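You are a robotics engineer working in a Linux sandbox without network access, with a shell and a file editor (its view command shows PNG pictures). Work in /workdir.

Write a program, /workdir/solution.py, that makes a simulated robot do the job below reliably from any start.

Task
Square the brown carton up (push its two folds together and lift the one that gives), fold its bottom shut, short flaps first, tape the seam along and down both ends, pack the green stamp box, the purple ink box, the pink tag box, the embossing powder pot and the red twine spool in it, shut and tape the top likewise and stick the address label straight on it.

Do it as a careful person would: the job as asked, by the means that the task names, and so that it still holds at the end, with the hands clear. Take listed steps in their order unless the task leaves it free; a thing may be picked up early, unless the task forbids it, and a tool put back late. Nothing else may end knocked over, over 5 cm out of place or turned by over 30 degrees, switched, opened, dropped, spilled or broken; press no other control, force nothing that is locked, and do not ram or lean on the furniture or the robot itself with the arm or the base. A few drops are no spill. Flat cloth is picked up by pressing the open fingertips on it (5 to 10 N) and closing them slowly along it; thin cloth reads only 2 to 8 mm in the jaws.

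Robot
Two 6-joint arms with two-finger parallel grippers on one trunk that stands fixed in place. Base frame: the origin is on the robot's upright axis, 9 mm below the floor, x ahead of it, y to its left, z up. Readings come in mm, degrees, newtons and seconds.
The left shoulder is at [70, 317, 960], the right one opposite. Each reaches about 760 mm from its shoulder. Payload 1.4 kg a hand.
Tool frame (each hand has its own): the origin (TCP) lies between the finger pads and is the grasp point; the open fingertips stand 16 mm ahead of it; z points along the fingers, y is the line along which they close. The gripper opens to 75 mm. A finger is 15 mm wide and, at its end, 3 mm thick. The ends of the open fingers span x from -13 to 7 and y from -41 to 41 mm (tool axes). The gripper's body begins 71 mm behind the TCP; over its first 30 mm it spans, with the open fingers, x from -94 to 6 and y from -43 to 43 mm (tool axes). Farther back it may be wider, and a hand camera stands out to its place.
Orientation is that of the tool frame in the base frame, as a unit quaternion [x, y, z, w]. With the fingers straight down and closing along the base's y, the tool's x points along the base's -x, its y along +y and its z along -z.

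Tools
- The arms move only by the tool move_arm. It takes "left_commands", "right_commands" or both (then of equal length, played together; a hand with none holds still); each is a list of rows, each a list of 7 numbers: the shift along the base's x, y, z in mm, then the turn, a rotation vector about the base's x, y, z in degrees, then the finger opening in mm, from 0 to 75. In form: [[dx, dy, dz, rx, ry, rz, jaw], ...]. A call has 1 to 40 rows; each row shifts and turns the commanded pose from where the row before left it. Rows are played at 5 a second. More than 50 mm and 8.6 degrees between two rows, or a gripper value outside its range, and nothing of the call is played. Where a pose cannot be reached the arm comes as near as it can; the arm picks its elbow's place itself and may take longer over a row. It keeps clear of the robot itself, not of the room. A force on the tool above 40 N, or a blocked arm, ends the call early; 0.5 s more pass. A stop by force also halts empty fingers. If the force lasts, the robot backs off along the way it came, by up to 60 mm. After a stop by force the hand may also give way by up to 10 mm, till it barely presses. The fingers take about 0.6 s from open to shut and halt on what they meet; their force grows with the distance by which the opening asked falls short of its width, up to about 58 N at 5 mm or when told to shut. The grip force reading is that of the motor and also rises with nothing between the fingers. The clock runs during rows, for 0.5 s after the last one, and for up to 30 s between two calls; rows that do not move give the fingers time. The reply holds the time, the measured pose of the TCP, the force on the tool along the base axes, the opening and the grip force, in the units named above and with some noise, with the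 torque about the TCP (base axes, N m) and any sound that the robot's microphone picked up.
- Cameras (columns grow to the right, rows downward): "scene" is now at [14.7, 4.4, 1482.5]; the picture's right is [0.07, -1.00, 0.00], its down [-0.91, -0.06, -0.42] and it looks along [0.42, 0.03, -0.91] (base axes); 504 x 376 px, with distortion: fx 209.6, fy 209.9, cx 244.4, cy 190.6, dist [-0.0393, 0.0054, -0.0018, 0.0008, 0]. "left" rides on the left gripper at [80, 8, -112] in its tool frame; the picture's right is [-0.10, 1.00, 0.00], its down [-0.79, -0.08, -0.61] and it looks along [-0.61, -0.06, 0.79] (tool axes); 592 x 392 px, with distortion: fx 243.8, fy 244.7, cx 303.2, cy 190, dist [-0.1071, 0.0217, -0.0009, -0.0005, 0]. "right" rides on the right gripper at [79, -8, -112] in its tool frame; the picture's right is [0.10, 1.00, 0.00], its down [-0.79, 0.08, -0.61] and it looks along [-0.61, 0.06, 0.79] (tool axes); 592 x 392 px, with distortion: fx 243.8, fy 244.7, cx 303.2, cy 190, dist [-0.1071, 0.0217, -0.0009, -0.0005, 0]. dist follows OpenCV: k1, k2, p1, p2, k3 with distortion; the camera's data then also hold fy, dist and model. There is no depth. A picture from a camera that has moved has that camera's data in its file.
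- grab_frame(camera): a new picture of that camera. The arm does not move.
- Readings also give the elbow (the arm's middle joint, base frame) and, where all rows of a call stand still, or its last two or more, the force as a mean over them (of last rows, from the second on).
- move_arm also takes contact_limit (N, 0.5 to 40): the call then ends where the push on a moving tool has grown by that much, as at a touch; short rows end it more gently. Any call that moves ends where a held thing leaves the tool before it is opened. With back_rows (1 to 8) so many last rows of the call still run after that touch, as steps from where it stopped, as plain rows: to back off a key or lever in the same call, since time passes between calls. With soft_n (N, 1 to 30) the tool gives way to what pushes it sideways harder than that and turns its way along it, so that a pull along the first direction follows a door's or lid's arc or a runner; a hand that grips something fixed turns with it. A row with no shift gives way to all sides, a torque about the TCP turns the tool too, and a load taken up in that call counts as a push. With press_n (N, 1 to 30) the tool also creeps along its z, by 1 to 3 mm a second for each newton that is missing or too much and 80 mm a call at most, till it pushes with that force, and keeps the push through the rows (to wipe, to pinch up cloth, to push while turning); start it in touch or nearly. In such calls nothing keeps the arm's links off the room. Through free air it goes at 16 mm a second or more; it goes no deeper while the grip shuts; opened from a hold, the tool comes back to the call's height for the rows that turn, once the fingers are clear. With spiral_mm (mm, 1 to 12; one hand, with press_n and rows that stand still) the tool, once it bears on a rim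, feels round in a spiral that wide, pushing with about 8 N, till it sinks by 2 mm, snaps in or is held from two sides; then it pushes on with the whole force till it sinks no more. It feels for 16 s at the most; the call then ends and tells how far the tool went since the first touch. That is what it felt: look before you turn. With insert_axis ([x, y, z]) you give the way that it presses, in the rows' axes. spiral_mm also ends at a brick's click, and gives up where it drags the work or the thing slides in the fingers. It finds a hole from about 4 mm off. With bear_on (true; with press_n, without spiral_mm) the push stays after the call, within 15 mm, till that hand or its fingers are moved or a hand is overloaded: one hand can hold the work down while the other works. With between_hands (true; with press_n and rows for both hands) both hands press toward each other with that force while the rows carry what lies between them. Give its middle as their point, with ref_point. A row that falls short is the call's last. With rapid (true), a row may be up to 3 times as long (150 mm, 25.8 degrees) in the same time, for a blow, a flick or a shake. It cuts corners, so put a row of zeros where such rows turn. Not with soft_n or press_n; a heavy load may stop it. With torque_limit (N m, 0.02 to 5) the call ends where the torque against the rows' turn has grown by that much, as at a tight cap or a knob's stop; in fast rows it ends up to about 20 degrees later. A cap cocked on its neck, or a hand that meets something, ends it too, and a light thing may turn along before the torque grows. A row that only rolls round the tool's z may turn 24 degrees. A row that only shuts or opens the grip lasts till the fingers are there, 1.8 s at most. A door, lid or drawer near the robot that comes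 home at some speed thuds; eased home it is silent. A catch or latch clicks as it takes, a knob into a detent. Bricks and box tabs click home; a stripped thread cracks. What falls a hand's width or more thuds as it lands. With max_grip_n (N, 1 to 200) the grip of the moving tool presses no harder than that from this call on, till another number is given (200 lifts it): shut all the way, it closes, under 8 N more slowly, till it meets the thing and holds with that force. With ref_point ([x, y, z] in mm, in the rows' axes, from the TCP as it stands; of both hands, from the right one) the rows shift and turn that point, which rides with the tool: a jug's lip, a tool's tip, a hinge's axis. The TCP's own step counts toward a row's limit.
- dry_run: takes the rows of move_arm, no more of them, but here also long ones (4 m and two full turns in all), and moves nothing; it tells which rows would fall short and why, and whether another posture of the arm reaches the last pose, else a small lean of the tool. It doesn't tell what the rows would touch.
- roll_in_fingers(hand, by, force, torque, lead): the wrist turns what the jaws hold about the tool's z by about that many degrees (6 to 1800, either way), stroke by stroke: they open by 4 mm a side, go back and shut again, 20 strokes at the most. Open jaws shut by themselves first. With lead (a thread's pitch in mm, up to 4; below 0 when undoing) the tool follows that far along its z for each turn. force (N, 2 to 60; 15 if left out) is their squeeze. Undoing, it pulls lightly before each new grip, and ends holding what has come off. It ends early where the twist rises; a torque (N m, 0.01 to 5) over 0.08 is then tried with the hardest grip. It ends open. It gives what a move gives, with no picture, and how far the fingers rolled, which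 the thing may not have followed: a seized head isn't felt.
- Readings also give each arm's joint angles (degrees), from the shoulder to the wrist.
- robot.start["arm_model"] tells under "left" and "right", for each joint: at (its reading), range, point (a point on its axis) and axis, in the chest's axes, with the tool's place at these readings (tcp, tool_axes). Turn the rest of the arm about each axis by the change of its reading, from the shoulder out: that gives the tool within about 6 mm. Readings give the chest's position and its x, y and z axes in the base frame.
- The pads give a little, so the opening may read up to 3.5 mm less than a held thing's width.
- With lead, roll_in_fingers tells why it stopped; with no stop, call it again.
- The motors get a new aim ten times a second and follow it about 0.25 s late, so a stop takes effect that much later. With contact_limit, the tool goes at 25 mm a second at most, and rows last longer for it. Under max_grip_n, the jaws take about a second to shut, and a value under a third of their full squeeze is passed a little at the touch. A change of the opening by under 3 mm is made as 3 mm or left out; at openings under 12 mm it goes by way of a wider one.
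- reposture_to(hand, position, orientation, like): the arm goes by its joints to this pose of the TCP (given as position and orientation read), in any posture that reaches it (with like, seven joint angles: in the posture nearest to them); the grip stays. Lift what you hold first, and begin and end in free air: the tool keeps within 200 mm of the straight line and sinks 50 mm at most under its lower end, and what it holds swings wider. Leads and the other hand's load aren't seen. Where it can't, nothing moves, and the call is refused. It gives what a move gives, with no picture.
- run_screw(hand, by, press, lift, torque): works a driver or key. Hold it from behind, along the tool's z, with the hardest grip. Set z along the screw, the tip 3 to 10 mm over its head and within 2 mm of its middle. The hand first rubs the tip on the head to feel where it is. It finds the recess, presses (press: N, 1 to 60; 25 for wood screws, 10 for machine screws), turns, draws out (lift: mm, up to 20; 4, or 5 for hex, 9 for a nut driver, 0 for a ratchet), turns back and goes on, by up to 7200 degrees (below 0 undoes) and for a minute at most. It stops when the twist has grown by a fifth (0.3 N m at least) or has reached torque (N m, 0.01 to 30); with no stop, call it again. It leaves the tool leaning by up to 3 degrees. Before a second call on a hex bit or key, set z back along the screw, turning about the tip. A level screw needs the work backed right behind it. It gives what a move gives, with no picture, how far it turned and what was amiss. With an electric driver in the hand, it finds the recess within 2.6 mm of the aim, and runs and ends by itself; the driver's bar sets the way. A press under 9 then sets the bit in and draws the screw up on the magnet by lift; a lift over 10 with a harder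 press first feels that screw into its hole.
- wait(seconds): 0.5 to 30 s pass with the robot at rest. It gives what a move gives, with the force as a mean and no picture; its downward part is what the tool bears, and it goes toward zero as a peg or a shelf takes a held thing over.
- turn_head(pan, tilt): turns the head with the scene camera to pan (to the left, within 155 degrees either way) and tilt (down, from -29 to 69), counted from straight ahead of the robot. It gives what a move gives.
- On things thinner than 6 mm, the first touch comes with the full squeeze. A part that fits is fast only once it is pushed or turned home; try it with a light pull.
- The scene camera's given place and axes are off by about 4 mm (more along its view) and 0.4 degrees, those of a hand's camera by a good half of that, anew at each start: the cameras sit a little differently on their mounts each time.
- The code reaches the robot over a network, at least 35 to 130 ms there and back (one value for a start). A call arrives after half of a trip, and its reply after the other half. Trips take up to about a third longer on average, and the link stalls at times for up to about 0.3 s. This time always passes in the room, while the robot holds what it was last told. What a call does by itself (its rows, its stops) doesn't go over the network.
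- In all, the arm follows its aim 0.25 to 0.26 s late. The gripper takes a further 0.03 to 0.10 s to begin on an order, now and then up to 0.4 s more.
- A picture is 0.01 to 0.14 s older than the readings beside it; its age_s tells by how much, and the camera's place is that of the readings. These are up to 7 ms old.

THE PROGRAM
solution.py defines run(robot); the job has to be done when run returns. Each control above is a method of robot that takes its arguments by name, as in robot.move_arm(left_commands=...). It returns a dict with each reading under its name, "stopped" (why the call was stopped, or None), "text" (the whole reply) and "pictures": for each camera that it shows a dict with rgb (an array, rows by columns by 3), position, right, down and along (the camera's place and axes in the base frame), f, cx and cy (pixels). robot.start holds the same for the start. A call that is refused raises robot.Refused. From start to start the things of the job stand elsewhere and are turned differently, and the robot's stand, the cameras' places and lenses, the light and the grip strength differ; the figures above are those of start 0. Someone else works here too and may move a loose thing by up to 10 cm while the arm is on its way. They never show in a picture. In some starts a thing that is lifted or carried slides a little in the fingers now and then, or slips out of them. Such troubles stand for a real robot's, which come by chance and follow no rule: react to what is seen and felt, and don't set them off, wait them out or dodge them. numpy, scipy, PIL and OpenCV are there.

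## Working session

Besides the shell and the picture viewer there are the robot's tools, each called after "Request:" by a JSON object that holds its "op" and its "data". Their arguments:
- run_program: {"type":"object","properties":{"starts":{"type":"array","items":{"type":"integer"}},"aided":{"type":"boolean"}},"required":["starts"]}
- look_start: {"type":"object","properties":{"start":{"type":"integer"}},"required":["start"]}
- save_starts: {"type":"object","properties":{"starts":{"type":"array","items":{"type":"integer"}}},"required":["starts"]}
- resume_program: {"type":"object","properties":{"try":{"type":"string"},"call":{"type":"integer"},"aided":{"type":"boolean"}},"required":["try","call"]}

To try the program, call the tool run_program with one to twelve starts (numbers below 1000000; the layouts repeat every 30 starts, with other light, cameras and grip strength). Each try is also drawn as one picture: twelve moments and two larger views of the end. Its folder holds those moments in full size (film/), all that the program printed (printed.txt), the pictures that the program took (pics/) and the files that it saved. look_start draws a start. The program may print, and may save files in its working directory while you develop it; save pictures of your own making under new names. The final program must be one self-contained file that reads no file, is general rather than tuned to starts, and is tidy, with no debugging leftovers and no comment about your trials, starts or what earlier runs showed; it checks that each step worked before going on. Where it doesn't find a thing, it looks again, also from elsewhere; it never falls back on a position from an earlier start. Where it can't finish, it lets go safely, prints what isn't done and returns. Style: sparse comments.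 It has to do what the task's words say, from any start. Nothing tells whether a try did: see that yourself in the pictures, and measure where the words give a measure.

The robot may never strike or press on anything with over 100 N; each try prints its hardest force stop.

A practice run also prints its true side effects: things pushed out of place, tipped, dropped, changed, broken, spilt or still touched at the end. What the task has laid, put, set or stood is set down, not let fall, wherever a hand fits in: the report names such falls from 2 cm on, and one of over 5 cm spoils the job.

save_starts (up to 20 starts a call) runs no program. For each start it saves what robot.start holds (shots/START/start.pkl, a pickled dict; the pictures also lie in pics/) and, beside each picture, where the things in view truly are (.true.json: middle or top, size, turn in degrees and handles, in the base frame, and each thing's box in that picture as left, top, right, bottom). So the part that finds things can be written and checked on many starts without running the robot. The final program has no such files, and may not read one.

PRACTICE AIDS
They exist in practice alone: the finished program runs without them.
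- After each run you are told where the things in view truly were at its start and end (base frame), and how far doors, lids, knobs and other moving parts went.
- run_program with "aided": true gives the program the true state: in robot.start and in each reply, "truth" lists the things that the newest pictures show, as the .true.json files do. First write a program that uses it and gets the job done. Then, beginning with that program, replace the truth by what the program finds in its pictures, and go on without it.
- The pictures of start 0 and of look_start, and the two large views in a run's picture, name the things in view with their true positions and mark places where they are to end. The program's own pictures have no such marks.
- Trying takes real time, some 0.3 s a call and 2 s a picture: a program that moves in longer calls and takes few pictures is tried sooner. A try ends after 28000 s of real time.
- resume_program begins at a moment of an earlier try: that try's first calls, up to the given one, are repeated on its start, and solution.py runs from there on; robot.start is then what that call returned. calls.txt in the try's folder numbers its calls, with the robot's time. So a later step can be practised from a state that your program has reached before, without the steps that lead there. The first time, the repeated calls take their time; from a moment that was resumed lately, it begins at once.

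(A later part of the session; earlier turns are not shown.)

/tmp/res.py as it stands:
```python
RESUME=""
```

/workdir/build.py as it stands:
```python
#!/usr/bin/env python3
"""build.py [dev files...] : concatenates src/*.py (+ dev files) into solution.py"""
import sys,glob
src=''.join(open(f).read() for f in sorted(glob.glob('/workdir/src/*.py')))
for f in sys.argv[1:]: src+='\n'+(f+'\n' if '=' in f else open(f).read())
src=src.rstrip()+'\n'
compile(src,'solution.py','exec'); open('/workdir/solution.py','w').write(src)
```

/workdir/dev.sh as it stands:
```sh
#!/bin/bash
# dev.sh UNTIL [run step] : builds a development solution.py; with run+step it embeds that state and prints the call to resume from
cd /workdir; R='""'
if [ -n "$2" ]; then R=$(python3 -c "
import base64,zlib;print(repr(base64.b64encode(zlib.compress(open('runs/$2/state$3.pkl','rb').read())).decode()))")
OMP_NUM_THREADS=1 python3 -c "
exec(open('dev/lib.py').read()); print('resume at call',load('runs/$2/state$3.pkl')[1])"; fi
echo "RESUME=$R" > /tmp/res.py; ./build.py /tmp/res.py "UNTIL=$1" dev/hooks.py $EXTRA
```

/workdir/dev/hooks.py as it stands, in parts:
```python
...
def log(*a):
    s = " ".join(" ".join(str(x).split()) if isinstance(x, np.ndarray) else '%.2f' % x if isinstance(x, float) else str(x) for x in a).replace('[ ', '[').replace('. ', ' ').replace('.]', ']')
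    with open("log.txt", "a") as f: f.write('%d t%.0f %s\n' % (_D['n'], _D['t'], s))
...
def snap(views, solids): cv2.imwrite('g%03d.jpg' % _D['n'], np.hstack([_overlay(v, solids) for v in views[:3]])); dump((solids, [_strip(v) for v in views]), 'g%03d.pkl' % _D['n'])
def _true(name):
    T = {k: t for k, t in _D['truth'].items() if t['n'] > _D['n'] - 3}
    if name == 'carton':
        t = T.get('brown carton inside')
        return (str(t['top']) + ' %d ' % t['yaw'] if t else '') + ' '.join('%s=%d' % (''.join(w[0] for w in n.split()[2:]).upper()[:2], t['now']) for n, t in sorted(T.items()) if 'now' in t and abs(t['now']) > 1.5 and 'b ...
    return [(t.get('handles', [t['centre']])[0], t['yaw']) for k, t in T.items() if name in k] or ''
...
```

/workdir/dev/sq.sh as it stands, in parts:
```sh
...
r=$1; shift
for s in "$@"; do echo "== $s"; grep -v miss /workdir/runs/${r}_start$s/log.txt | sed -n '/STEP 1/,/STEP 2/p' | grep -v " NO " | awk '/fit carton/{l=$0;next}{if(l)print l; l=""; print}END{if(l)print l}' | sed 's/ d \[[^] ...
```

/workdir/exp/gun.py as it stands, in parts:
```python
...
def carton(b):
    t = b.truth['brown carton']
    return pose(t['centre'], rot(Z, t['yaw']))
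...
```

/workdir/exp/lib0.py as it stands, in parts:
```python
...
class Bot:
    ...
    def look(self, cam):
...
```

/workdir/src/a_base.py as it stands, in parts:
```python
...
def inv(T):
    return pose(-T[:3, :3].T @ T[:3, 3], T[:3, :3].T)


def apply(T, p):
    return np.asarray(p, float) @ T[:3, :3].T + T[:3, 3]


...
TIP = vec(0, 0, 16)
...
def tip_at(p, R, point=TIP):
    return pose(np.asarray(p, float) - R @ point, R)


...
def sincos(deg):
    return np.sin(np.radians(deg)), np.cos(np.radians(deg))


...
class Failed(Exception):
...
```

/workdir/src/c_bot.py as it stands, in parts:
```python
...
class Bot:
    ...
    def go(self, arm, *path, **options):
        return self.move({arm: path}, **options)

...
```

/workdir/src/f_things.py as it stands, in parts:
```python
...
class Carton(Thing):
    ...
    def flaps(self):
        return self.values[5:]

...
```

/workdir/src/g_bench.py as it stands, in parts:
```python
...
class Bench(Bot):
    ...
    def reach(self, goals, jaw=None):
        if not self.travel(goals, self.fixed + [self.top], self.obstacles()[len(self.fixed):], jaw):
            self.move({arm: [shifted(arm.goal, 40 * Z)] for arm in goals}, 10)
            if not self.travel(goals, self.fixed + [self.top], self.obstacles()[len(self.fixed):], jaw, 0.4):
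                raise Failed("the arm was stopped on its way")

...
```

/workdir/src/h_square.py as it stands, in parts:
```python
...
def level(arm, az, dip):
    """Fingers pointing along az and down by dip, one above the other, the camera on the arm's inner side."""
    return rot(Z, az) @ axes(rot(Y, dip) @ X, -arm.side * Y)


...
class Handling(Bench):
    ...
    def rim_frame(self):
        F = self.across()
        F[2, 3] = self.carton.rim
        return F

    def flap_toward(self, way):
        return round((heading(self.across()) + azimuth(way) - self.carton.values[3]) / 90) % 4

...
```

```bash
cd /workdir && cat src/c_bot.py src/z_job.py; cat dev/hooks.py; cat dev/lg.sh
```

```text
# ---------------------------------------------------------------- motion

STIFFNESS = np.radians(vec(80, 80, 80, 10, 10, 10))
NO_FORCE = np.zeros(3)
FRICTION = vec(0.12, 0.3, 0.28, 0.25, 0.25, 0.22)
FLEX = vec(0.03, 0.035, 0.025, 0.31, 0.7, 0.3)
BACKLASH = -vec(0.12, 0.02, 0, 0.01, 0.02, 0.01)


def detour(start, end, rooms, spread, wanted):
    """A short path that keeps each kind of room as wanted, or as much as its ends allow; and what it lacks of that."""
    s = np.linspace(0, 1, 21)
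    bends = np.array([np.interp(s, (0, 0.25, 0.75, 1), shape) for shape in ((0, 1, 0, 0), (0, 0, 1, 0))]).T
    line = start + s[:, None] * (end - start)
    direct = np.array(rooms(line[None]))
    need = np.minimum(wanted, np.minimum(direct[..., :1] + 2 * wanted * s, direct[..., -1:] + 2 * wanted * (1 - s)))
    best, lack, random = np.zeros((2, len(start))), need - direct, np.random.default_rng(0)
    for scale in (1, 1, 0.6, 0.4, 0.25, 0.15) if lack.max() > 0.15 * wanted else ():
        tries = best + scale * np.linspace(0, 1.3, 90)[:, None, None] * random.normal(0, spread, (90,) + best.shape)
        paths = line + bends @ tries
        lacks = np.maximum(need - rooms(paths), 0).max(0)
        i = (dot(lacks, lacks) + 20 * norm(np.diff(paths, axis=1) / spread).sum(1)).argmin()
        best, lack = tries[i], lacks[i]
    return line + bends @ best, lack.max()


def as_balls(points, radius=0):
    return np.pad(points, ((0, 0), (0, 1)), constant_values=radius)


def apart(balls, others):
    a, b = balls[..., :3], np.swapaxes(others[..., :3], -1, -2)
    squared = dot(a, a)[..., None] + (b * b).sum(-2)[..., None, :] - 2 * a @ b
    return (np.sqrt(abs(squared)) - balls[..., 3:] - others[..., None, :, 3]).min((-1, -2))


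def clearance(balls, solids):
    return np.min([solid.gap(balls).min(-1) for solid in solids], 0, initial=np.inf)


class Arm:
    """The joints are springs: a force is made by aiming beyond the pose wanted."""

    def __init__(self, start, name):
        self.name, self.side = name, 1 if name == "left" else -1
        self.kin, self.told = Kinematics(start, name), Kinematics(start, name)
        self.offset, self.trim, self.sense = np.zeros((3, 6))
        self.mount = np.eye(4)
        self.jaw = np.clip(start[name + "_width"], 0, 75)
        self.release()
        self.read(start)
        self.camera = inv(self.reading) @ camera_pose(start["pictures"][name])
        self.resync()

    def release(self):
        self.point, self.load, self.thing, self.held = TIP, (TIP, 0), None, None

    def hold(self, thing, grasp, point=None, load=(TIP, 0)):
        """The grasp, the working point and the weight's place are given in the thing's frame."""
        back, corners = inv(grasp), thing.corners[::1 + len(thing.corners) // 36]
        self.thing, self.grasp, self.hold_as = thing, grasp, partial(self.hold, thing, point=point, load=load)
        self.point, self.load = TIP if point is None else apply(back, point), (apply(back, load[0]), load[1])
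        self.held = carried(back, as_balls(corners, 4))

    def read(self, reply):
        self.q = self.kin.angles(reply[self.name + "_joint angles"])
        self.reading = pose(reply[self.name + "_position"],
                            Rotation.from_quat(reply[self.name + "_orientation"]).as_matrix())
        self.width = reply[self.name + "_width"]

    def resync(self):
        self.force = NO_FORCE
        self.sent, self.goal = self.reading, self.pose
        self.track = self.kin.solve(self.goal)[0]

    def anchor(self):
        """A wide miss in free air shows that the robot's commanded pose has parted from the one sent."""
        shift, turn = (self.pose - self.goal)[:3, 3], turn_between(self.goal, self.pose)
        log("  miss", self.name, norm(shift), norm(turn))
        if norm(shift) > 10 or norm(turn) > 3:
            self.sent = pose(self.sent[:3, 3] + shift, from_rotvec(turn) @ self.sent[:3, :3])

    def effort(self, q, force):
        return self.kin.torque(q, self.point, force) + self.kin.torque(q, self.load[0], self.load[1] * Z)

    def misreading(self, q, effort, sense):
        return self.offset + BACKLASH * sense - FLEX * (self.kin.weight(q) + effort)

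    @property
    def pose(self):
        true = self.q + self.misreading(self.q, self.effort(self.q, self.force), self.sense)
        return self.kin.fk(true) @ inv(self.told.fk(self.q)) @ self.reading

    @property
    def tip(self):
        return apply(self.pose, self.point)

    def bearing(self, p):
        return azimuth(np.asarray(p)[:2] - self.kin.base[:2])

    def balls(self, bare=False):
        return self.kin.balls(self.kin.solve(self.pose)[0], self.width, None if bare else self.held)

    def mirrored(self, q):
        return vec(*q) * (-self.side, 1, 1, 1, -self.side, -self.side)

    def room(self, q, solids=(), other=None, jaw=None, bare=False):
        """Millimetres between the arm in these postures and the robot itself, the solids or the other arm's balls."""
        jaw = self.jaw if jaw is None else jaw
        aimed = self.told.balls(q - self.offset, jaw)
        balls = self.kin.balls(q, jaw, None if bare else self.held)[..., 6:, :]
        own = np.minimum(apart(aimed[..., 14:, :], aimed[..., :5, :]), clearance(aimed[..., 6:, :], ROBOT_BODY)) - 10
        room = np.minimum(own, clearance(balls, solids))
        return room if other is None else np.minimum(room, apart(balls, other) - 10)

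    def command(self, T, force):
        """The pose to send so that the tool comes to rest at T, pushing with this force."""
        kin = self.kin
        q = kin.solve(kin.nearest(T, self.point))[0]
        self.sense = np.clip(self.sense + (q - self.track) / 0.15, -1, 1)
        self.track = q
        effort = self.effort(q, force)
        aim = q - self.misreading(q, effort, self.sense) + effort / STIFFNESS + FRICTION * self.sense + self.trim
        low = np.maximum(kin.low + 0.5, (-180, -180, 20, -180, -180, -180))
        return self.told.fk(np.clip(aim, low, kin.high - 0.5))


class Bot:
    def __init__(self, robot):
        self.robot = robot
        self.arms = self.left, self.right = Arm(robot.start, "left"), Arm(robot.start, "right")
        self.mount = np.eye(4)
        self.heard = ""

    def call(self, name, **arguments):
        try:
            reply = getattr(self.robot, name)(**arguments)
        except self.robot.Refused as refusal:
            raise Failed(f"{name} was refused: {refusal}")
        if "left_position" in reply:
            for arm in self.arms:
                arm.read(reply)
        self.heard += str(reply.get("heard", ""))
        for arm in self.arms:
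            gone = f"({arm.name} hand): the held thing left" in str(reply.get("stopped"))
            if arm.thing and (gone or arm.width < min(np.ptp(arm.thing.corners, axis=0).min() - 2, 8)):
                raise self.lose(arm)
        return reply

    def lose(self, arm):
        thing = arm.thing
        thing.values[:2], thing.lost = (arm.pose @ inv(arm.grasp))[:2, 3], True
        arm.release()
        for arm in self.arms:
            arm.resync()
        return Failed(f"the {thing.name} slipped out of the fingers")

    def move(self, paths, speed=35, turn=6.5, jaw=None, **options):
        """Plays waypoints (a pose, or a pose and a force) for one arm or both. False if it ended early."""
        length = max(map(len, paths.values()))
        ways = {}
        for arm, path in paths.items():
            way = [(arm.goal, arm.force)] + [w if isinstance(w, tuple) else (w, NO_FORCE) for w in path]
            ways[arm] = way + way[-1:] * (length + 1 - len(way))
            arm.jaw = arm.jaw if jaw is None else jaw
        rows = []
        for i in range(length):
            legs = {arm: way[i] + way[i + 1] for arm, way in ways.items()}
            n = math.ceil(max(max(norm(B[:3, 3] - A[:3, 3]) / speed, norm(turn_between(A, B)) / turn,
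                                  norm(g - f) / 2.5, 1) for A, f, B, g in legs.values()) - 0.01)
            for s in np.arange(1, n + 1) / n:
                for arm, (A, f, B, g) in legs.items():
                    arm.goal, arm.force = blend(A, B, s, arm.point), f + s * (g - f)
                rows += self.rows_to({arm: arm.command(arm.goal, arm.force) for arm in legs})
        for i in range(0, len(rows), 40):
            reply = self.call("move_arm", **options,
                              **{arm.name + "_commands": [row[arm] for row in rows[i:i + 40]] for arm in paths})
            if reply["stopped"] or "as far as the arm can" in reply["text"] or "would meet" in reply["text"]:
                for arm in paths:
                    arm.resync()
                return False
        return True

    @staticmethod
    def rows_to(commands):
        steps = {arm: np.r_[T[:3, 3] - arm.sent[:3, 3], turn_between(arm.sent, T)] for arm, T in commands.items()}
        n = math.ceil(max(max(norm(step[:3]) / 49, norm(step[3:]) / 8.5, 0.5) for step in steps.values()))
        for arm, T in commands.items():
            arm.sent = T
        return [{arm: [*map(float, step / n), float(arm.jaw)] for arm, step in steps.items()}] * n

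    def go(self, arm, *path, **options):
        return self.move({arm: path}, **options)

    def both(self, path_of, **options):
        return self.move({arm: path_of(arm) for arm in self.arms}, **options)

    def grip(self, arm, jaw, **options):
        self.go(arm, *[(arm.goal, arm.force)] * 2, jaw=jaw, **options)
        return arm.width

    def settle(self, *arms, times=2):
        """Takes out what friction and load leave between the goal and the pose reached."""
        for _ in range(times):
            for arm in arms:
                miss = arm.track - arm.kin.solve(arm.pose)[0]
                beyond = miss * arm.sense < 0
                arm.trim = arm.trim + np.where(beyond, miss - np.clip(miss, -FRICTION, FRICTION), miss)
                arm.sense = np.where(beyond & (abs(miss) > 0.12), np.sign(miss), arm.sense)
            self.move({arm: [arm.goal] for arm in arms})

    def travel(self, goals, fences, solids, jaw=None, haste=1):
        """Moves one arm or both to free poses, by the joints and around what is in the way."""
        def rooms(q):
            limits = np.minimum(np.minimum(q - arm.kin.low, arm.kin.high - q).min(-1), q[..., 2] - 28)
            balls = arm.kin.balls(q, arm.jaw, arm.held)[..., 6:, :]
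            return arm.room(q, (), other), clearance(balls, fences), clearance(balls, solids or fences), 10 * limits

        plans = []
        for order in itertools.permutations(goals):
            paths, worst = {}, 0
            other = next((arm.balls() for arm in self.arms if arm not in goals), None)
            for arm in order:
                end = arm.kin.solve(arm.kin.nearest(goals[arm], arm.point))[0]
                paths[arm], lack = detour(arm.track, end, rooms, vec(10, 14, 18, 18, 14, 20), 25)
                other, worst = arm.kin.balls(paths[arm], arm.jaw, arm.held), max(worst, lack)
            plans.append((worst, paths))
            if worst < 8:
                break
        worst, paths = min(plans, key=lambda plan: plan[0])
        if worst > 24:
            raise Failed("there is no free way for the arm")
        ways = {arm: arm.kin.fk(path) for arm, path in paths.items()}
        rows = np.max([[max(norm(B[:3, 3] - A[:3, 3]) / 42, norm(turn_between(A, B)) / 7.5, 1e-3)
                        for A, B in zip(way, way[1:])] for way in ways.values()], 0)
        pace = np.r_[0.4, np.ones(int(rows.sum())), 0.5, 0.2]
        stops = np.interp(pace.cumsum() / pace.sum(), np.r_[0, rows.cumsum() / rows.sum()], range(21))
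        for arm in paths:
            arm.trim = 0 * arm.trim
        arrived = self.move({arm: list(arm.kin.fk(np.array([np.interp(stops, range(21), q) for q in path.T]).T))
                             for arm, path in paths.items()}, 49 * haste, 8.5 * haste, jaw)
        for arm in paths if arrived else ():
            arm.anchor()
        return arrived


class Job(Labelling):
    def steps(self):
        return [("look at the bench", partial(self.insist, self.survey)),
                ("square the carton up", self.square),
                ("stand it bottom up", partial(self.insist, self.stand_up)),
                ("fold its bottom shut", self.fold_flaps),
                ("tape its bottom", self.tape),
                ("turn it over", self.turn_over),
                ("pack the goods", self.pack),
                ("fold its top shut", self.fold_flaps),
                ("tape its top", self.tape),
                ("stick the label on", self.stick_label)]

    def let_go(self):
        """Puts back what the hands hold and takes them away."""
        def put_label():
            T = self.feeder.frame @ self.laying(*LAYING[-1])
            self.reach({right: shifted(T, 100 * Z)})
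            self.go(right, T, speed=6)
            right.release()
            self.go(right, T, shifted(T, -50 * self.feeder.frame[:3, 0]), jaw=15, speed=6)

        left, right = self.arms
        actions = [lambda: self.both(lambda arm: [arm.pose, shifted(arm.pose, 50 * Z)], speed=10)]
        actions += [partial(self.put, self.origin)] if left.thing else []
        actions += [self.put_gun if right.thing is self.gun else put_label] if right.thing else []
        for action in actions + [self.park]:
            try:
                action()
            except Failed as trouble:
                print(f"While letting go: {trouble}.")


def run(robot):
    job = Job(robot)
    steps = job.steps()
    for i, (_, step) in enumerate(steps):
        try:
            step()
        except Exception as trouble:
            job.let_go()
            print(f"Stopped because {trouble}. Not done: {'; '.join(words for words, _ in steps[i:])}.")
            return
    print("The carton is packed, taped and labelled.")
# ---- dev hooks (never in the final program)
import pickle, base64, zlib, io, time, traceback
np.set_printoptions(precision=1, suppress=True, linewidth=220)
_D = dict(n=0, t=0, k=0, truth={})
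def log(*a):
    s = " ".join(" ".join(str(x).split()) if isinstance(x, np.ndarray) else '%.2f' % x if isinstance(x, float) else str(x) for x in a).replace('[ ', '[').replace('. ', ' ').replace('.]', ']')
    with open("log.txt", "a") as f: f.write('%d t%.0f %s\n' % (_D['n'], _D['t'], s))
class _Spy:
    def __init__(s, r): s.r = r; s.start = r.start; s.Refused = r.Refused
    def __getattr__(s, name):
        def f(**kw):
            r = getattr(s.r, name)(**kw); _D['n'] += 1; _D['t'] = r.get('time_s', _D['t'])
            for t in r.get('truth') or []: _D['truth'][t['name']] = dict(t, n=_D['n'])
            odd = {k: r[k] for k in r if k not in ('text', 'time_s', 'chest position', 'chest axes', 'head pan, tilt', 'truth', 'pictures', 'taken', 'stops so far', 'hardest press of base, trunk or arm so far') and r[k] is not None and not k.endswith(('_position', '_orientation', '_ft_force', '_wrist_torque', '_width', '_grasp_force', '_joint angles', '_elbow', "tool's z of", 'mean force'))}
            for h in 'left','right':
                if name!='grab_frame' and norm(vec(*r.get(h+'_ft_force',(0,0,0))))>28: log('  FORCE',h,r[h+'_ft_force'],r[h+'_joint angles'])
            if odd: log('  !!', odd)
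            return r
        return f
def _strip(v):
    w = object.__new__(View); w.__dict__ = {k: x for k, x in v.__dict__.items() if k not in ('bot', 'arm', 'colours', 'clear')}; return w
class _P(pickle.Pickler):
    def persistent_id(s, o):
        if isinstance(o, _Spy): return '_robot'
        if (isinstance(o, type) or type(o) is type(log)) and globals().get(o.__name__) is o and o.__module__ == log.__module__: return o.__name__
class _U(pickle.Unpickler):
    def persistent_load(s, name): return globals().get(name)
def dump(o, fn):
    with open(fn, 'wb') as f: _P(f).dump(o)
def _overlay(v, solids, size=400):
    c = np.vstack([s.corners for s in solids]); p = (c.min(0) + c.max(0)) / 2; r = max(norm(c - p).max(), 60)
    u = v.project(p); s = size / 2.2 / (r * v.K[0, 0] / norm(p - v.eye)); M = np.array([[s, 0, size / 2 - s * u[0]], [0, s, size / 2 - s * u[1]]])
    im = cv2.warpAffine(np.ascontiguousarray(v.rgb[..., ::-1]), M, (size, size), flags=cv2.INTER_CUBIC); o = Outline(v, solids, 4)
    for u, i, s in zip(v.project(o.points) @ M[:, :2].T + M[:, 2], o.inner, o.support() if len(o.points) else []):
        cv2.circle(im, tuple((u * 16).astype(int)), 10, (255, 255, 0) if i else (0, 255, 0) if s > .3 else (0, 0, 255), -1, cv2.LINE_AA, 4)
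    return im
def snap(views, solids): cv2.imwrite('g%03d.jpg' % _D['n'], np.hstack([_overlay(v, solids) for v in views[:3]])); dump((solids, [_strip(v) for v in views]), 'g%03d.pkl' % _D['n'])
def _true(name):
    T = {k: t for k, t in _D['truth'].items() if t['n'] > _D['n'] - 3}
    if name == 'carton':
        t = T.get('brown carton inside')
        return (str(t['top']) + ' %d ' % t['yaw'] if t else '') + ' '.join('%s=%d' % (''.join(w[0] for w in n.split()[2:]).upper()[:2], t['now']) for n, t in sorted(T.items()) if 'now' in t and abs(t['now']) > 1.5 and 'back wall' not in n and 'right wall' not in n and not (abs(t['now'] - 90) < 1.1 and ('left' in n or 'right' in n)))
    return [(t.get('handles', [t['centre']])[0], t['yaw']) for k, t in T.items() if name in k] or ''
def _watch(cls):
    old = cls.fit
    def fit(self, views, *a, **kw):
        before = self.values.copy(); ok = old(self, views, *a, **kw)
        if type(self).fit is fit:
            log('  fit', self.name, 'ok' if ok else 'NO', float(self.score), self.values, 'd', (self.values - before)[:4], _true(self.name))
            fn = 'f%03d_%s' % (_D['n'], self.name.split()[0])
            cv2.imwrite(fn + '.jpg', np.hstack([_overlay(v, self.solids) for v in views[:3]]))
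            dump((self, before, [_strip(v) for v in views[:3]], a, kw), fn + '.pkl')
        return ok
    cls.fit = fit
def run(robot):
    for cls in (Thing, Carton): _watch(cls)
    globals()['_robot'] = spy = _Spy(robot)
    if RESUME:
        job, _D['n'], first = _U(io.BytesIO(zlib.decompress(base64.b64decode(RESUME)))).load()
    else: job, first = Job(spy), 0
    _cal = calibrate
    def cal(bot, views):
        r = _cal(bot, views); dump([_strip(v) for v in views], 'survey.pkl'); log('  cal', bot.left.offset, bot.right.offset); return r
    globals()['calibrate'] = cal
    try:
        for i, (words, step) in enumerate(job.steps() + [('end', lambda: None)]):
            if i < first: continue
            dump((job, _D['n'], i), 'state%d.pkl' % i)
            if i > UNTIL: break
            log('STEP', i, words); step()
        print('reached', i, _D['n'], _D['t'])
    except Exception as e:
        log('FAILED', traceback.format_exc(-3)); print('FAILED', i, _D['n'], repr(e))
#!/usr/bin/env python3
"""lg.sh RUN STEP [starts] : compact logs from that step on (env TO=n stop, W width, G=regex keep, V=regex drop)"""
import sys,glob,re,os
R,S,*N=sys.argv[1:]; E=os.environ.get
for d in [d for n in N or ['*'] for d in sorted(glob.glob(f'/workdir/runs/{R}_*start{n}'))]:
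    print('==',d.split('start')[-1]); on=False; out=[]
    for l in open(d+'/log.txt'):
        m=re.search(r'STEP (\d+)',l)
        if m: on=int(S)<=int(m[1])<int(E('TO',99))
        if not on or l[0] in ' \n' or 'Traceback' in l or not re.search(E('G','.'),l) or re.search(E('V','^$'),l): continue
        l=re.sub(r' t\d+ +',' ',l.rstrip()); l=re.sub(r' d \[[^]]*\]|fit carton |np.float64','',l).replace(' ]',']').replace(', ',',')
        l=re.sub(r'-?\d+\.\d(?!\d)|-?\d\d+\.\d\d',lambda m:str(round(float(m[0]))),l)
        if ' crack ' in l: print('%s:%s/%s'%tuple(l.split()[2:5]),end=' ')
        else: print(l[:int(E('W',150))])
```

```bash
cd /workdir && cat src/f_things.py; sed -n 95,250p src/e_fit.py
```

```text
# ---------------------------------------------------------------- the things

BOARD, FLAP, HALF_LENGTH, HALF_WIDTH, HALF_HEIGHT = 3.2, 76, 106.6, 76.6, 50.5
GUN_RESTS = [pose(up * Z, rot(Y, pitch) @ rot(X, roll))
             for up, pitch, roll in ((0, 0, 0), (3, -21, -90), (-12, -7, 90), (-3, 0, 180))]
DRUM_RESTS = [pose((-20, 0, 20), rot(Y, 90)), pose(39 * Z, rot(Y, 180))]


def flat_shape(T):
    """The flat carton about its middle on the table; the fold that gives is at +x."""
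    lift = rot(Y, -2)
    panels = (T @ pose((-75, 0, 1.6)), 210), (T @ pose((105, 0, 4.2), lift), 150), \
             (T @ pose((-105, 0, 7.5), lift), 150), (T @ pose((75, 0, 10.1)), 210)
    return [Solid(P, (0, 0, 0), size) for P, length in panels
            for size in ((length, 101, BOARD), (length - 4, 253 if length > 200 else 246, BOARD))]


def slit_darkness(views, T, x):
    points = apply(T, grid((-110, -90, -70, 70, 90, 110), x + np.arange(-9, 10), [11])[:, (1, 0, 2)]).reshape(6, -1, 3)
    light = np.vstack([lookup(view.colours.light, view.project(points))[view.sees(points).all(1)] for view in views])
    return np.mean(np.median(light, 1) - light.min(1))


def gun_shape(T):
    """About the middle of the handle; x toward the roller, y toward the roll."""
    return [Solid(T, (5, 0, 0), (130, 21, 35), "red"), Solid(T, (129, 26, 0), (110, 110, 48), "amber", DRUM),
            Solid(T, (129, 26, 0), (75, 75, 50), "red", DRUM), Solid(T, (234.5, -32.5, 0), (24, 24, 52), None, DRUM),
            Solid(T, (110, 21, -27), (110, 70, 5), None), Solid(T, (200, -15, 0), (50, 30, 50), None)]


def toppled(shape, rest, T):
    return shape(T @ rest)


def label_shape(T):
    return [Solid(T, (0, 0, 0), (114, 76, 0.4), "white")]


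def feeder_shape(T):
    """About the label's middle; the end that stands out over the feeder is at -x."""
    return label_shape(T) + [Solid(T, (31, 0, -38.5), (108, 116, 75), "dark")]


def tray_shape(T):
    return [Solid(T, (0, 0, 5), (170, 280, 10))]


def box_shape(size, colour, T):
    length, width, height = size
    return [Solid(T, height / 2 * Z, size, colour + " white"),
            Solid(T, height * Z, (length, 0.38 * width, 0.3), colour)]


def plain_box_shape(size, colour, T):
    return [Solid(T, size[2] / 2 * Z, size, colour)]


def pot_shape(T):
    body, lid = (None, "dark") if T[2, 2] > 0.7 else ("gold white", "black dark" if T[2, 2] > -0.7 else None)
    return [Solid(T, 14 * Z, (40, 40, 28), body, DRUM), Solid(T, 33 * Z, (41, 41, 10), lid, DRUM)]


def spool_shape(T):
    return [Solid(T, 20 * Z, (37, 37, 34), "red", DRUM), Solid(T, 38.5 * Z, (40, 40, 3), "wood", DRUM)]


def tape_gun(place):
    return Thing("tape gun", gun_shape, place, 10, 360,
                 toppled=[partial(toppled, gun_shape, rest) for rest in GUN_RESTS[1:]])


def goods(place):
    """In the order of packing."""
    def box(name, *size):
        sides = [partial(plain_box_shape, vec(*size)[order], name.split()[0])
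                 for order in ([0, 2, 1], [1, 2, 0], [0, 1, 2])]
        return Thing(name, partial(box_shape, size, name.split()[0]), place, 6, toppled=sides)

    def drum(name, shape, need):
        return Thing(name, shape, place, 5, 0, need, [partial(toppled, shape, rest) for rest in DRUM_RESTS])

    return [box("purple ink box", 70, 38, 26), box("pink tag box", 62, 42, 22),
            drum("embossing powder pot", pot_shape, 0.4), drum("red twine spool", spool_shape, 0.25),
            box("green stamp box", 66, 46, 30)]


class Carton(Thing):
    """The squared carton. Its x runs along the seam; its upper flaps are those at +x, +y, -x and -y."""

    def __init__(self, place, lying=True, bottom_shut=False):
        super().__init__("carton", None, (*place, 0, 0, 0, 0), 12, need=0.27)
        self.lying, self.bottom_shut, self.table = lying, bottom_shut, place[2]

    def shape(self, values):
        foot = 4 if self.bottom_shut else FLAP
        height = HALF_WIDTH * sincos(values[4])[1] + BOARD / 2 if self.lying else HALF_HEIGHT + foot
        T, skew = frame(*values[:4]) @ pose(height * Z, rot(X, -90 * self.lying)), rot(Z, values[4])
        flaps, rest = [], []
        for i, angle in enumerate(values[5:]):
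            wall = T @ pose(R=rot(Z, 90 * i)) @ (pose(skew @ X * HALF_WIDTH) if i % 2 else pose(X * HALF_LENGTH, skew))
            width, half = (210, HALF_HEIGHT) if i % 2 else (150, HALF_HEIGHT - BOARD)
            size = BOARD, width - 4, FLAP
            flaps.append(Solid(wall @ pose(half * Z, rot(Y, -angle)), FLAP / 2 * Z, size))
            rest.append(Solid(wall @ pose(-half * Z, rot(Y, 90 * self.bottom_shut)), -FLAP / 2 * Z, size))
            rest.append(Solid(wall, (0, 0, 0), (BOARD, width, 2 * half)))
        return flaps + rest

    @property
    def skew(self):
        return self.values[4]

    @property
    def flaps(self):
        return self.values[5:]

    @property
    def rim(self):
        return self.table + 2 * HALF_HEIGHT + (4 if self.bottom_shut else FLAP)

    @property
    def bulk(self):
        solids = self.solids
        corners = apply(inv(self.frame), np.vstack([solid.corners for solid in solids[4:]]))
        return solids[:4] + [Solid(self.frame, (corners.min(0) + corners.max(0)) / 2, np.ptp(corners, axis=0))]

    def scan_flap(self, views, i):
        def score(angle):
            solids = self.shape(np.where(np.arange(9) == 5 + i, angle, self.values))
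            outlines = [Outline(view, solids, 5, only=i) for view in views]
            support = sum((o.support(2) - np.where(o.inner, 0.2, 0.35)).sum() for o in outlines)
            return support - abs(angle - self.flaps[i]) / 8

        self.flaps[i] = max(np.arange(-70, 96, 5), key=score)

    def fit(self, views, reach=110, turn=40, loose=()):
        self.spread = np.r_[10, 10, 1, 6, 1.5 if self.bottom_shut else 5, [10 if i in loose else 1.5 for i in range(4)]]
        before, self.values[2] = self.values, self.table
        if super().fit(views, reach, turn):
            for i in loose:
                self.scan_flap(views, i)
            self.values = refine(views, self.shape, self.values, self.spread, 3)
            self.score = agreement(views, self.solids)
        if self.score <= 0.39:
            self.values = before
        return self.score > 0.39


        for k, solid in enumerate(solids):
            seen &= (owner == k) | (solid.entry(view.eye, points + 0.3 * outward) > 1)
            alike = np.array([other.colour == solid.colour for other in solids])[owner]
            inner |= alike & np.isfinite(solid.entry(view.eye, points + 6 * outward))
        self.ends, self.share = (a[seen], b[seen]), (share / whole)[seen, None]
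        self.outward, self.inner, self.owner, self.points = outward[seen], inner[seen], owner[seen], points[seen]
        if reach:
            self.pixel = norm(self.points - view.eye) / view.K[0, 0]
            self.offsets = np.linspace(-1, 1, 81) * (reach + 3 * self.pixel[:, None])
            self.strength = self.edges(solids, edge[seen] / norm(edge[seen])[:, None]) if seen.any() else self.offsets

    def edges(self, solids, along):
        view = self.view
        centre = view.project(self.points)[:, None]
        across, along = (view.project(self.points + way)[:, None] - centre for way in (self.outward, along))
        line = centre + self.offsets[..., None] * across
        across, along = across / norm(across)[..., None], along / norm(along)[..., None]
        steps = [side * lookup(view.colours.log, line + 0.7 * side * across + shift * along, cv2.INTER_CUBIC)
                 for side in (-1, 1) for shift in (-1.2, 0, 1.2)]
        contrast = norm(sum(steps)) / 3
        sharp = contrast * np.exp(lookup(view.colours.light, line))
        peak = np.pad((sharp[:, 1:-1] > sharp[:, :-2]) & (sharp[:, 1:-1] >= sharp[:, 2:]), ((0, 0), (1, 1)))
        likely = np.zeros(contrast.shape)
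        least = vec(*[0.5 if solid.colour == "wood" else 0.1 for solid in solids])[self.owner, None]
        for k in set(self.owner):
            own, image = self.owner == k, view.colours[solids[k].colour]
            likely[own] = lookup(image, (line - 2 * across)[own]) - lookup(image, (line + 2 * across)[own])
        likely = np.where(self.inner[:, None], 0.7 * (1 - abs(likely)), np.clip(1.5 * likely, least, 1))
        return peak * likely * contrast ** 2 / (contrast ** 2 + 0.1 ** 2)

    def shift(self, solids):
        corners = np.vstack([solid.corners for solid in solids])
        points = (1 - self.share) * corners[self.ends[0]] + self.share * corners[self.ends[1]]
        return dot(points - self.points, self.outward)

    def support(self, slack=1.5):
        return (self.strength * np.exp(-0.5 * (self.offsets / (slack + 0.6 * self.pixel[:, None])) ** 2)).max(1)


def refine(views, shape, guess, spread, slack=6):
    """The parameters near the guess with which the shape's edges lie on the pictures' edges."""
    guess, spread = vec(*guess), vec(*spread) + 1e-6
    values = guess.copy()
    for slacks in ((slack, slack, slack * 0.7, slack * 0.5),
                   (slack * 0.5, slack * 0.35, slack * 0.25, 1), (1, 0.8, 0.8)):
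        solids = shape(values)
        outlines = [Outline(view, solids, 2.5 * slacks[0]) for view in views]
        nudged = [shape(values + 0.1 * step) for step in np.eye(len(values))]
        slopes = 10 * np.array([np.concatenate([o.shift(moved) for o in outlines]) for moved in nudged]).T
        offsets, strength, pixel = (np.concatenate([getattr(o, name) for o in outlines])
                                    for name in ("offsets", "strength", "pixel"))
        change = 0 * values
        for wide in slacks:
            variance = wide ** 2 + (0.5 * pixel) ** 2
            pull = strength * np.exp(-0.5 * (offsets - (slopes @ change)[:, None]) ** 2 / variance[:, None])
            total = pull.sum(1)
            weighted = slopes.T * (0.2 * total / (total + 0.3) / variance)
            change = np.linalg.solve(weighted @ slopes + np.diag(spread ** -2),
                                     weighted @ (dot(pull, offsets) / (total + 1e-9)) + (guess - values) / spread ** 2)
        values = values + change
    return values


def agreement(views, solids):
    """The share of the solids' silhouette that the pictures confirm, as a geometric mean over their colours."""
    outlines = [Outline(view, solids, 4) for view in views]
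    support = np.concatenate([o.support()[~o.inner] for o in outlines])
    colours = np.array([solids[k].colour for o in outlines for k in o.owner[~o.inner]], str)
    shares = [support[colours == c].sum() / (np.sum(colours == c) + 6) for c in {solid.colour for solid in solids} if c]
    return np.prod(shares) ** (1 / len(shares))


class Thing:
    """Something whose place is kept as values (x, y, z, yaw and more) and found again in pictures."""

    def __init__(self, name, parts, values, step, period=180, need=0.4, toppled=()):
        self.name, self.values, self.step, self.need = name, vec(*values), step, need
        self.lies, self.lost = [(parts, period)] + [(shape, period or 360) for shape in toppled], False
        self.lay(0)

    def lay(self, lie):
        self.lie, (self.parts, self.period) = lie, self.lies[lie]
        self.spread = vec(10, 10, 3, 6 if self.period else 0)

    def shape(self, values):
        return self.parts(frame(*values[:4]))

    @property
    def frame(self):
        return frame(*self.values[:4])

    @property
    def solids(self):
        return self.shape(self.values)

    bulk = solids

    @property
    def corners(self):
        return np.vstack([solid.corners for solid in self.parts(np.eye(4))])

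    def moved(self, x, y, yaw):
        return self.values + np.pad([x, y, 0, yaw], (0, len(self.values) - 4))

    def contrast(self, view, solids, shifts):
        """For each shift, how much more the solids' colours show just inside their silhouette than just outside."""
        outline, shares = Outline(view, solids), []
        for colour in {solid.colour for solid in solids} - {None}:
            own = np.flatnonzero(np.array([solid.colour == colour for solid in solids])[outline.owner] & ~outline.inner)
            own = own[::1 + len(own) // 60]
            if len(own):
                image = np.where(view.clear, view.colours[colour], np.float32(np.nan))
                points = shifts[:, None] + outline.points[own]
                inside, outside = (lookup(image, view.project(points + d * outline.outward[own]))
                                   for d in (-0.7 * self.step, 0.7 * self.step))
                shares.append(np.nan_to_num(inside * (1 - 0.7 * outside), nan=min(self.need - 0.05, 0.25)).mean(1))
        return np.prod(shares, 0) ** (1 / max(len(shares), 1))

    def candidates(self, views, reach, turn):
        steps = self.step * np.arange(-(reach // self.step), reach // self.step + 1)
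        shifts = grid(steps, steps, [0])
        radius = max(norm(solid.corners[:, :2] - self.values[:2]).max() for solid in self.solids)
        turn = min(turn, self.period / 2)
        yaws = np.linspace(-turn, turn, 1 + 2 * math.ceil(turn * radius / (90 * self.step)))
        scores = np.array([sum(self.contrast(view, self.shape(self.moved(0, 0, yaw)), shifts) for view in views)
                           for yaw in yaws])
        yield self.values
        for _ in range(3):
            i, j = np.unravel_index(scores.argmax(), scores.shape)
            yield self.moved(*shifts[j, :2], yaws[i])
            scores[max(i - 1, 0):i + 2, norm(shifts - shifts[j]) < 1.5 * self.step] = -1

    def fit(self, views, reach=110, turn=40):
        """Looks for it near where it was; False, and nothing changed, if the pictures don't show it."""
        fits = [refine(views, self.shape, guess, self.spread, self.step / 2)
                for guess in self.candidates(views, reach, turn)]
        self.score, best = max((agreement(views, self.shape(values)), i) for i, values in enumerate(fits))
        if self.score > self.need:
            self.values = fits[best]
        return self.score > self.need

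    def fit_anyhow(self, views, reach):
        """Looks for it turned any way and on any of its sides."""
        before, found = (self.lie, self.values), {}
        for lie in range(len(self.lies)):
            self.lay(lie)
            self.values = before[1]
            if self.fit(views, reach, 180):
                found[self.score - 0.08 * bool(lie)] = lie, self.values
        self.score = max(found, default=0)
        lie, self.values = found.get(self.score, before)
        self.lay(lie)
        self.lost &= not found
        return bool(found)
```

```bash
cd /workdir && V='miss' W=170 dev/lg.sh 100 7 229 218; echo; grep -h -E " long | holder " runs/100_start2{10,14,15,16,17,20,23,25,27}/log.txt | sed 's/^[0-9]* t[0-9]* *//' | paste - - - | head -30
```

```text
== 229
479 STEP 7 fold its top shut
481 ok 0.66 [425 26 741 58 -1 -49 -2 -44 1] [428,26,752] 57 FB=90 LT=-46 RT=-47
482 short [-11 61 34] [-3 -53 44] 115
487 ok 0.72 [425 28 738 58 0 67 1 68 -1] [427,26,752] 58 LT=68 RT=69
489 ok 0.77 [424 27 741 58 0 68 1 69 0] LT=68 RT=69
492 clamp [-2 110 -1] [2 -110 0]
494 ok 0.81 [442 80 741 97 0 67 1 69 -1] [447,79,752] 97 LT=68 RT=69
498 ok 0.80 [446 81 738 97 -0 67 1 68 -2] [447,79,752] 97 BB=89 LT=68 RT=69
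502 holder [-30 1 -11]
504 long [21 -118 2]
509 ok 0.75 [411 94 739 80 0 68 1 84 -2] BB=89 LT=68 RT=69
511 ok 0.76 [411 93 742 80 -0 68 0 84 -2] BB=89 LT=68 RT=69
514 clamp [-1 111 -1] [3 -110 1]
516 ok 0.80 [442 80 741 97 0 68 1 84 -2] [446,79,752] 97 LT=68 RT=69
520 ok 0.79 [445 80 738 97 -0 68 1 84 -3] [446,79,752] 97 BB=89 LT=68 RT=69
524 holder [-32 8 -11]
526 long [33 -122 4]
531 ok 0.73 [419 76 739 84 0 68 2 82 0] BB=89 LT=68 RT=69
533 ok 0.78 [419 76 741 84 0 68 1 82 0] BB=89 LT=68 RT=69
536 clamp [-2 110 -2] [2 -110 -1]
538 ok 0.81 [443 81 741 96 -0 68 1 82 1] [448,80,752] 96 BB=89 LT=68 RT=69
542 ok 0.80 [447 81 738 96 0 68 1 80 0] BB=89 LT=68 RT=69
546 holder [-31 3 -9]
548 long [20 -116 2]
553 ok 0.75 [412 96 738 80 0 68 0 86 0] BB=89 LT=68 RT=69
555 ok 0.78 [410 95 742 80 -0 68 0 86 1] BB=89 LT=68 RT=69
558 clamp [-1 111 -1] [2 -110 0]
560 ok 0.81 [442 80 741 97 0 68 1 86 0] [447,79,752] 97 BB=89 LT=68 RT=69
564 ok 0.80 [445 80 738 97 0 67 1 85 0] [447,79,752] 97 BB=89 LT=68 RT=69
568 holder [-32 8 -12]
570 long [32 -123 3]
575 ok 0.72 [417 78 739 84 0 68 2 83 0] BB=89 LT=68 RT=69
<run_path>.Failed: the long flaps do not stay folded
== 218
444 STEP 7 fold its top shut
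446 ok 0.74 [432 -36 738 60 1 -48 1 -44 -2] [436,-38,747] 61 LT=-46 RT=-66
447 short [-13 45 36] [-6 -57 43] 102
452 ok 0.63 [494 48 737 55 0 25 -1 -40 1] [496,47,747] 55 FB=90 LT=-40 RT=-66
454 ok 0.59 [492 49 738 55 -1 25 0 -38 0] [496,47,747] 55 FB=90 LT=-40 RT=-66
455 short [-7 59 38] [-6 -60 42] 119
460 ok 0.72 [503 64 735 57 0 -66 1 67 -1] [505,63,747] 57 BB=90 LT=69 RT=-66
462 ok 0.72 [501 63 738 57 0 -68 1 67 0] BB=90 LT=69 RT=-66
463 short [-13 44 31] [-5 -56 22] 100
468 ok 0.81 [448 -40 736 63 0 -42 1 69 -1] [449,-40,747] 63 BB=90 LT=69 RT=-41
470 ok 0.81 [446 -39 738 63 0 -41 1 69 0] [449,-40,747] 63 BB=90 LT=69 RT=-41
471 short [-12 56 36] [-5 -55 23] 111
476 ok 0.76 [403 -136 737 67 0 -32 2 69 -1] [405,-137,747] 66 BB=90 LT=69 RT=-31
<run_path>.Failed: the short flaps do not stay folded

holder [-29.2 0.7 -11.1]	long [4.2 -104.1 5.8]	long [-17.5 -105.1 8.1]
holder [-73.6 -34.8 6.4]	holder [-30 1.6 -8.1]	long [3.5 -103 3.6]
long [-15 -104.5 6 ]	holder [-73.4 -36.9 8 ]	holder [-27.9 1.5 -8.7]
long [3.7 -105.1 5.6]	long [-16 -104.7 7.7]	holder [-75.2 -32.5 6.4]
holder [-76.2 -30.6 2.7]	holder [-29.6 1 -10.1]	long [3.3 -103.4 3.3]
long [-11.7 -105.1 5.8]	holder [-74.3 -32.9 8.4]	holder [-30.1 -0.9 -9.2]
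long [5.4 -104.9 6.8]	long [-14.8 -106.1 8.6]	holder [-74.5 -32.7 6 ]
holder [-29.6 -2.5 -10.8]	long [5 -106 4.4]	long [-11.6 -107.8 6.7]
holder [-71.6 -35.4 9.6]	holder [-27.9 -0.3 -8.9]	long [6 -105.3 7.1]
long [-13.7 -107 9.5]	holder [-72.2 -32.8 6.5]	holder [-30.8 0.9 -11.6]
long [4.3 -104 5 ]	long [-12.7 -105.6 7.3]	holder [-74 -35.6 7.9]
holder [-28.8 -0.6 -9.3]	long [4.4 -105.8 7.8]	long [-17.3 -105.9 9.6]
holder [-75 -32.9 4.9]	holder [-28.4 1.7 -10.8]	long [2.8 -104.7 5.7]
long [-15 -105.8 8.4]	holder [-74.6 -36.7 6 ]	holder [-28.5 2.9 -11.2]
long [3.9 -106.3 7.3]	long [-15.3 -106.4 9 ]	holder [-72.3 -35 7.6]
holder [-30 1.7 -12.4]	long [3.8 -106 5.5]	long [-12.6 -107.3 7.9]
holder [-72.8 -33.2 9.2]	holder [-27.8 3.3 -7.7]	long [5 -106.1 6.3]
long [-15.2 -106 8.5]	holder [-73.4 -36.1 10.8]	holder [-28.8 -0.6 -8 ]
long [1.7 -107.3 3.3]	long [-14.9 -107.9 5.2]	holder [-74.2 -37 9.6]
holder [-29.5 -0.8 -9.5]	long [5.2 -106.5 6.3]	long [-15.8 -107.4 8.6]
holder [-73.3 -32.8 6.7]	holder [-30.2 3.3 -8.3]	long [3.1 -107.3 4.7]
long [-13.7 -109 7.2]	holder [-72 -32.5 8.7]	holder [-29.2 -0.4 -9.6]
long [4.5 -105.7 5.5]	long [-17.5 -104.9 7.6]	holder [-72.8 -33.2 7.5]
holder [-30.4 1.6 -9.5]	long [2.1 -106.7 4 ]	long [-17.2 -107.6 6 ]
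holder [-71.2 -35.6 8.7]	holder [-72.4 -34.7 10 ]	
```

```bash
cd /workdir && ls runs/100_start229 | tr '\n' ' ' | cut -c1-2500; echo; grep -v miss runs/100_start229/log.txt | grep -E "STEP|long|holder"
```

```text
calls.txt f059_carton.jpg f059_carton.pkl f059_embossing.jpg f059_embossing.pkl f059_green.jpg f059_green.pkl f059_label.jpg f059_label.pkl f059_pink.jpg f059_pink.pkl f059_purple.jpg f059_purple.pkl f059_red.jpg f059_red.pkl f059_tape.jpg f059_tape.pkl f059_tray.jpg f059_tray.pkl f063_carton.jpg f063_carton.pkl f069_carton.jpg f069_carton.pkl f073_carton.jpg f073_carton.pkl f079_carton.jpg f079_carton.pkl f083_carton.jpg f083_carton.pkl f089_carton.jpg f089_carton.pkl f093_carton.jpg f093_carton.pkl f103_carton.jpg f103_carton.pkl f110_carton.jpg f110_carton.pkl f114_carton.jpg f114_carton.pkl f120_carton.jpg f120_carton.pkl f124_carton.jpg f124_carton.pkl f130_carton.jpg f130_carton.pkl f134_carton.jpg f134_carton.pkl f146_carton.jpg f146_carton.pkl f150_carton.jpg f150_carton.pkl f156_carton.jpg f156_carton.pkl f160_carton.jpg f160_carton.pkl f176_carton.jpg f176_carton.pkl f178_carton.jpg f178_carton.pkl f186_carton.jpg f186_carton.pkl f188_carton.jpg f188_carton.pkl f194_carton.jpg f194_carton.pkl f198_carton.jpg f198_carton.pkl f209_carton.jpg f209_carton.pkl f215_carton.jpg f215_carton.pkl f217_carton.jpg f217_carton.pkl f222_carton.jpg f222_carton.pkl f224_carton.jpg f224_carton.pkl f229_carton.jpg f229_carton.pkl f232_tape.jpg f232_tape.pkl f235_tape.jpg f235_tape.pkl f245_carton.jpg f245_carton.pkl f256_carton.jpg f256_carton.pkl f265_carton.jpg f265_carton.pkl f277_carton.jpg f277_carton.pkl f282_carton.jpg f282_carton.pkl f284_carton.jpg f284_carton.pkl f289_carton.jpg f289_carton.pkl f291_carton.jpg f291_carton.pkl f296_carton.jpg f296_carton.pkl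 f299_tape.jpg f299_tape.pkl f309_carton.jpg f309_carton.pkl f318_carton.jpg f318_carton.pkl f327_carton.jpg f327_carton.pkl f339_carton.jpg f339_carton.pkl f344_carton.jpg f344_carton.pkl f346_carton.jpg f346_carton.pkl f351_carton.jpg f351_carton.pkl f353_carton.jpg f353_carton.pkl f361_carton.jpg f361_carton.pkl f363_carton.jpg f363_carton.pkl f371_carton.jpg f371_carton.pkl f373_carton.jpg f373_carton.pkl f378_carton.jpg f378_carton.pkl f380_carton.jpg f380_carton.pkl f386_carton.jpg f386_carton.pkl f388_carton.jpg f388_carton.pkl f394_carton.jpg f394_carton.pkl f396_purple.jpg f396_purple.pkl f405_carton.jpg f405_carton.pkl f411_purple.jpg f411_purple.pkl f413_pink.jpg f413_pink.pkl f422_carton.jpg f422_carton.pkl f428_pink.jpg f428_pink.pkl f430_embossing.jpg f430_embossing.pkl f439_carton.jpg f439_carton.pkl f445_embossing.jpg f445_embossing.pkl f447_red.jpg f447_red.pkl f456_carton.jpg f456_car

0 t0 STEP 0 look at the bench
59 t50 STEP 1 square the carton up
176 t298 STEP 2 stand it bottom up
186 t323 STEP 3 fold its bottom shut
202 t350   holder [-30.1 -0.9 -9.2]
204 t357   long [6.4 -106.9 6 ]
211 t374   long [-13.3 -105.8 7.8]
215 t377 STEP 4 tape its bottom
248 t437   holder [-72.9 -32.7 5.9]
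337 t609 STEP 5 turn it over
371 t682 STEP 6 pack the goods
479 t896 STEP 7 fold its top shut
502 t939   holder [-29.6 1.2 -11.2]
504 t947   long [21.3 -118.3 2 ]
524 t979   holder [-31.5 8.2 -10.8]
526 t986   long [33 -122 3.8]
546 t1020   holder [-30.9 2.8 -9.4]
548 t1027   long [20 -115.8 1.9]
568 t1062   holder [-31.9 8 -11.8]
570 t1069   long [31.8 -122.7 2.8]
    log('STEP', i, words); step()
    raise Failed("the long flaps do not stay folded")
<run_path>.Failed: the long flaps do not stay folded
```

View /workdir/runs/100_start229/f509_carton.jpg

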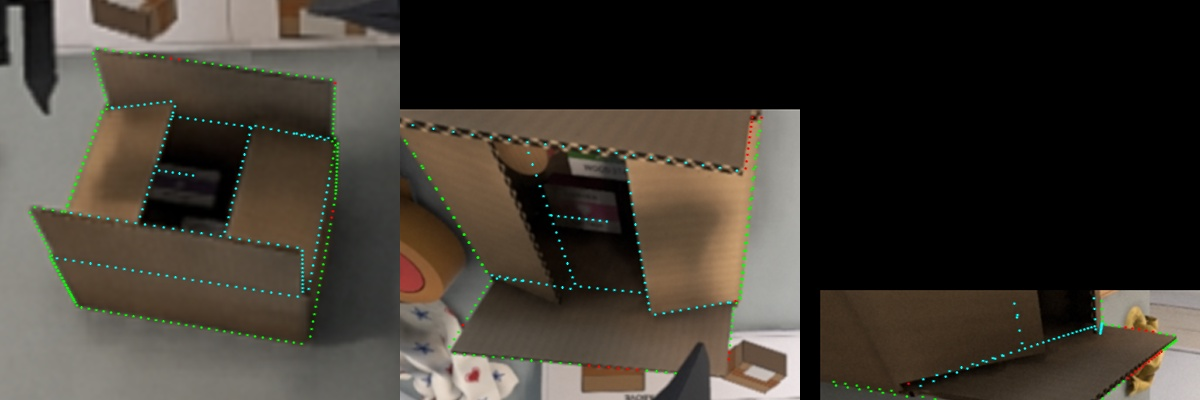

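```bash
cd /workdir && cat > /tmp/p1.py <<'E'
def _flf(self, far):
    def at(angle, up=0, force=0):
        s, c = sincos(angle)
        r = np.interp(angle, (50, 90), (76, 70))
        p = (76 - r * s, -105, r * c + 9 + up) if far else (r * s - 88, -105, r * c + 11 + up)
        return F @ tip_at(p, level(right, 70, 12), right.point), -force * Z
    right, F = self.right, self.rim_frame()
    i = self.flap_toward(X if far else -X)
    now, right.point = self.carton.flaps[i], TIP - (22 if far else 30) * Z
    self.reach({right: at(now, 30)[0]}, 0)
    self.go(right, at(now, 8), at(now), at(now, 0, 10), speed=10)
    A=np.linspace(now, 90, 18)
    for part in A[:1],A[1:4],A[4:7],A[7:10]:
        self.go(right,*[at(a, 0, np.interp(a, (0, 12, 25, 42, 70), (11, 15, 15, 11.5, 6.5))) for a in part], speed=10)
        v=self.look(); snap(v,self.carton.solids)
        log("  probe", part[-1], apply(inv(F), right.tip), apply(inv(F), self.left.tip), _true('carton'))
    raise Failed('probe')
Handling.fold_long_flap=_flf
E
EXTRA=/tmp/p1.py ./dev.sh 7 100_start229 7
```

```text
resume at call 479
```

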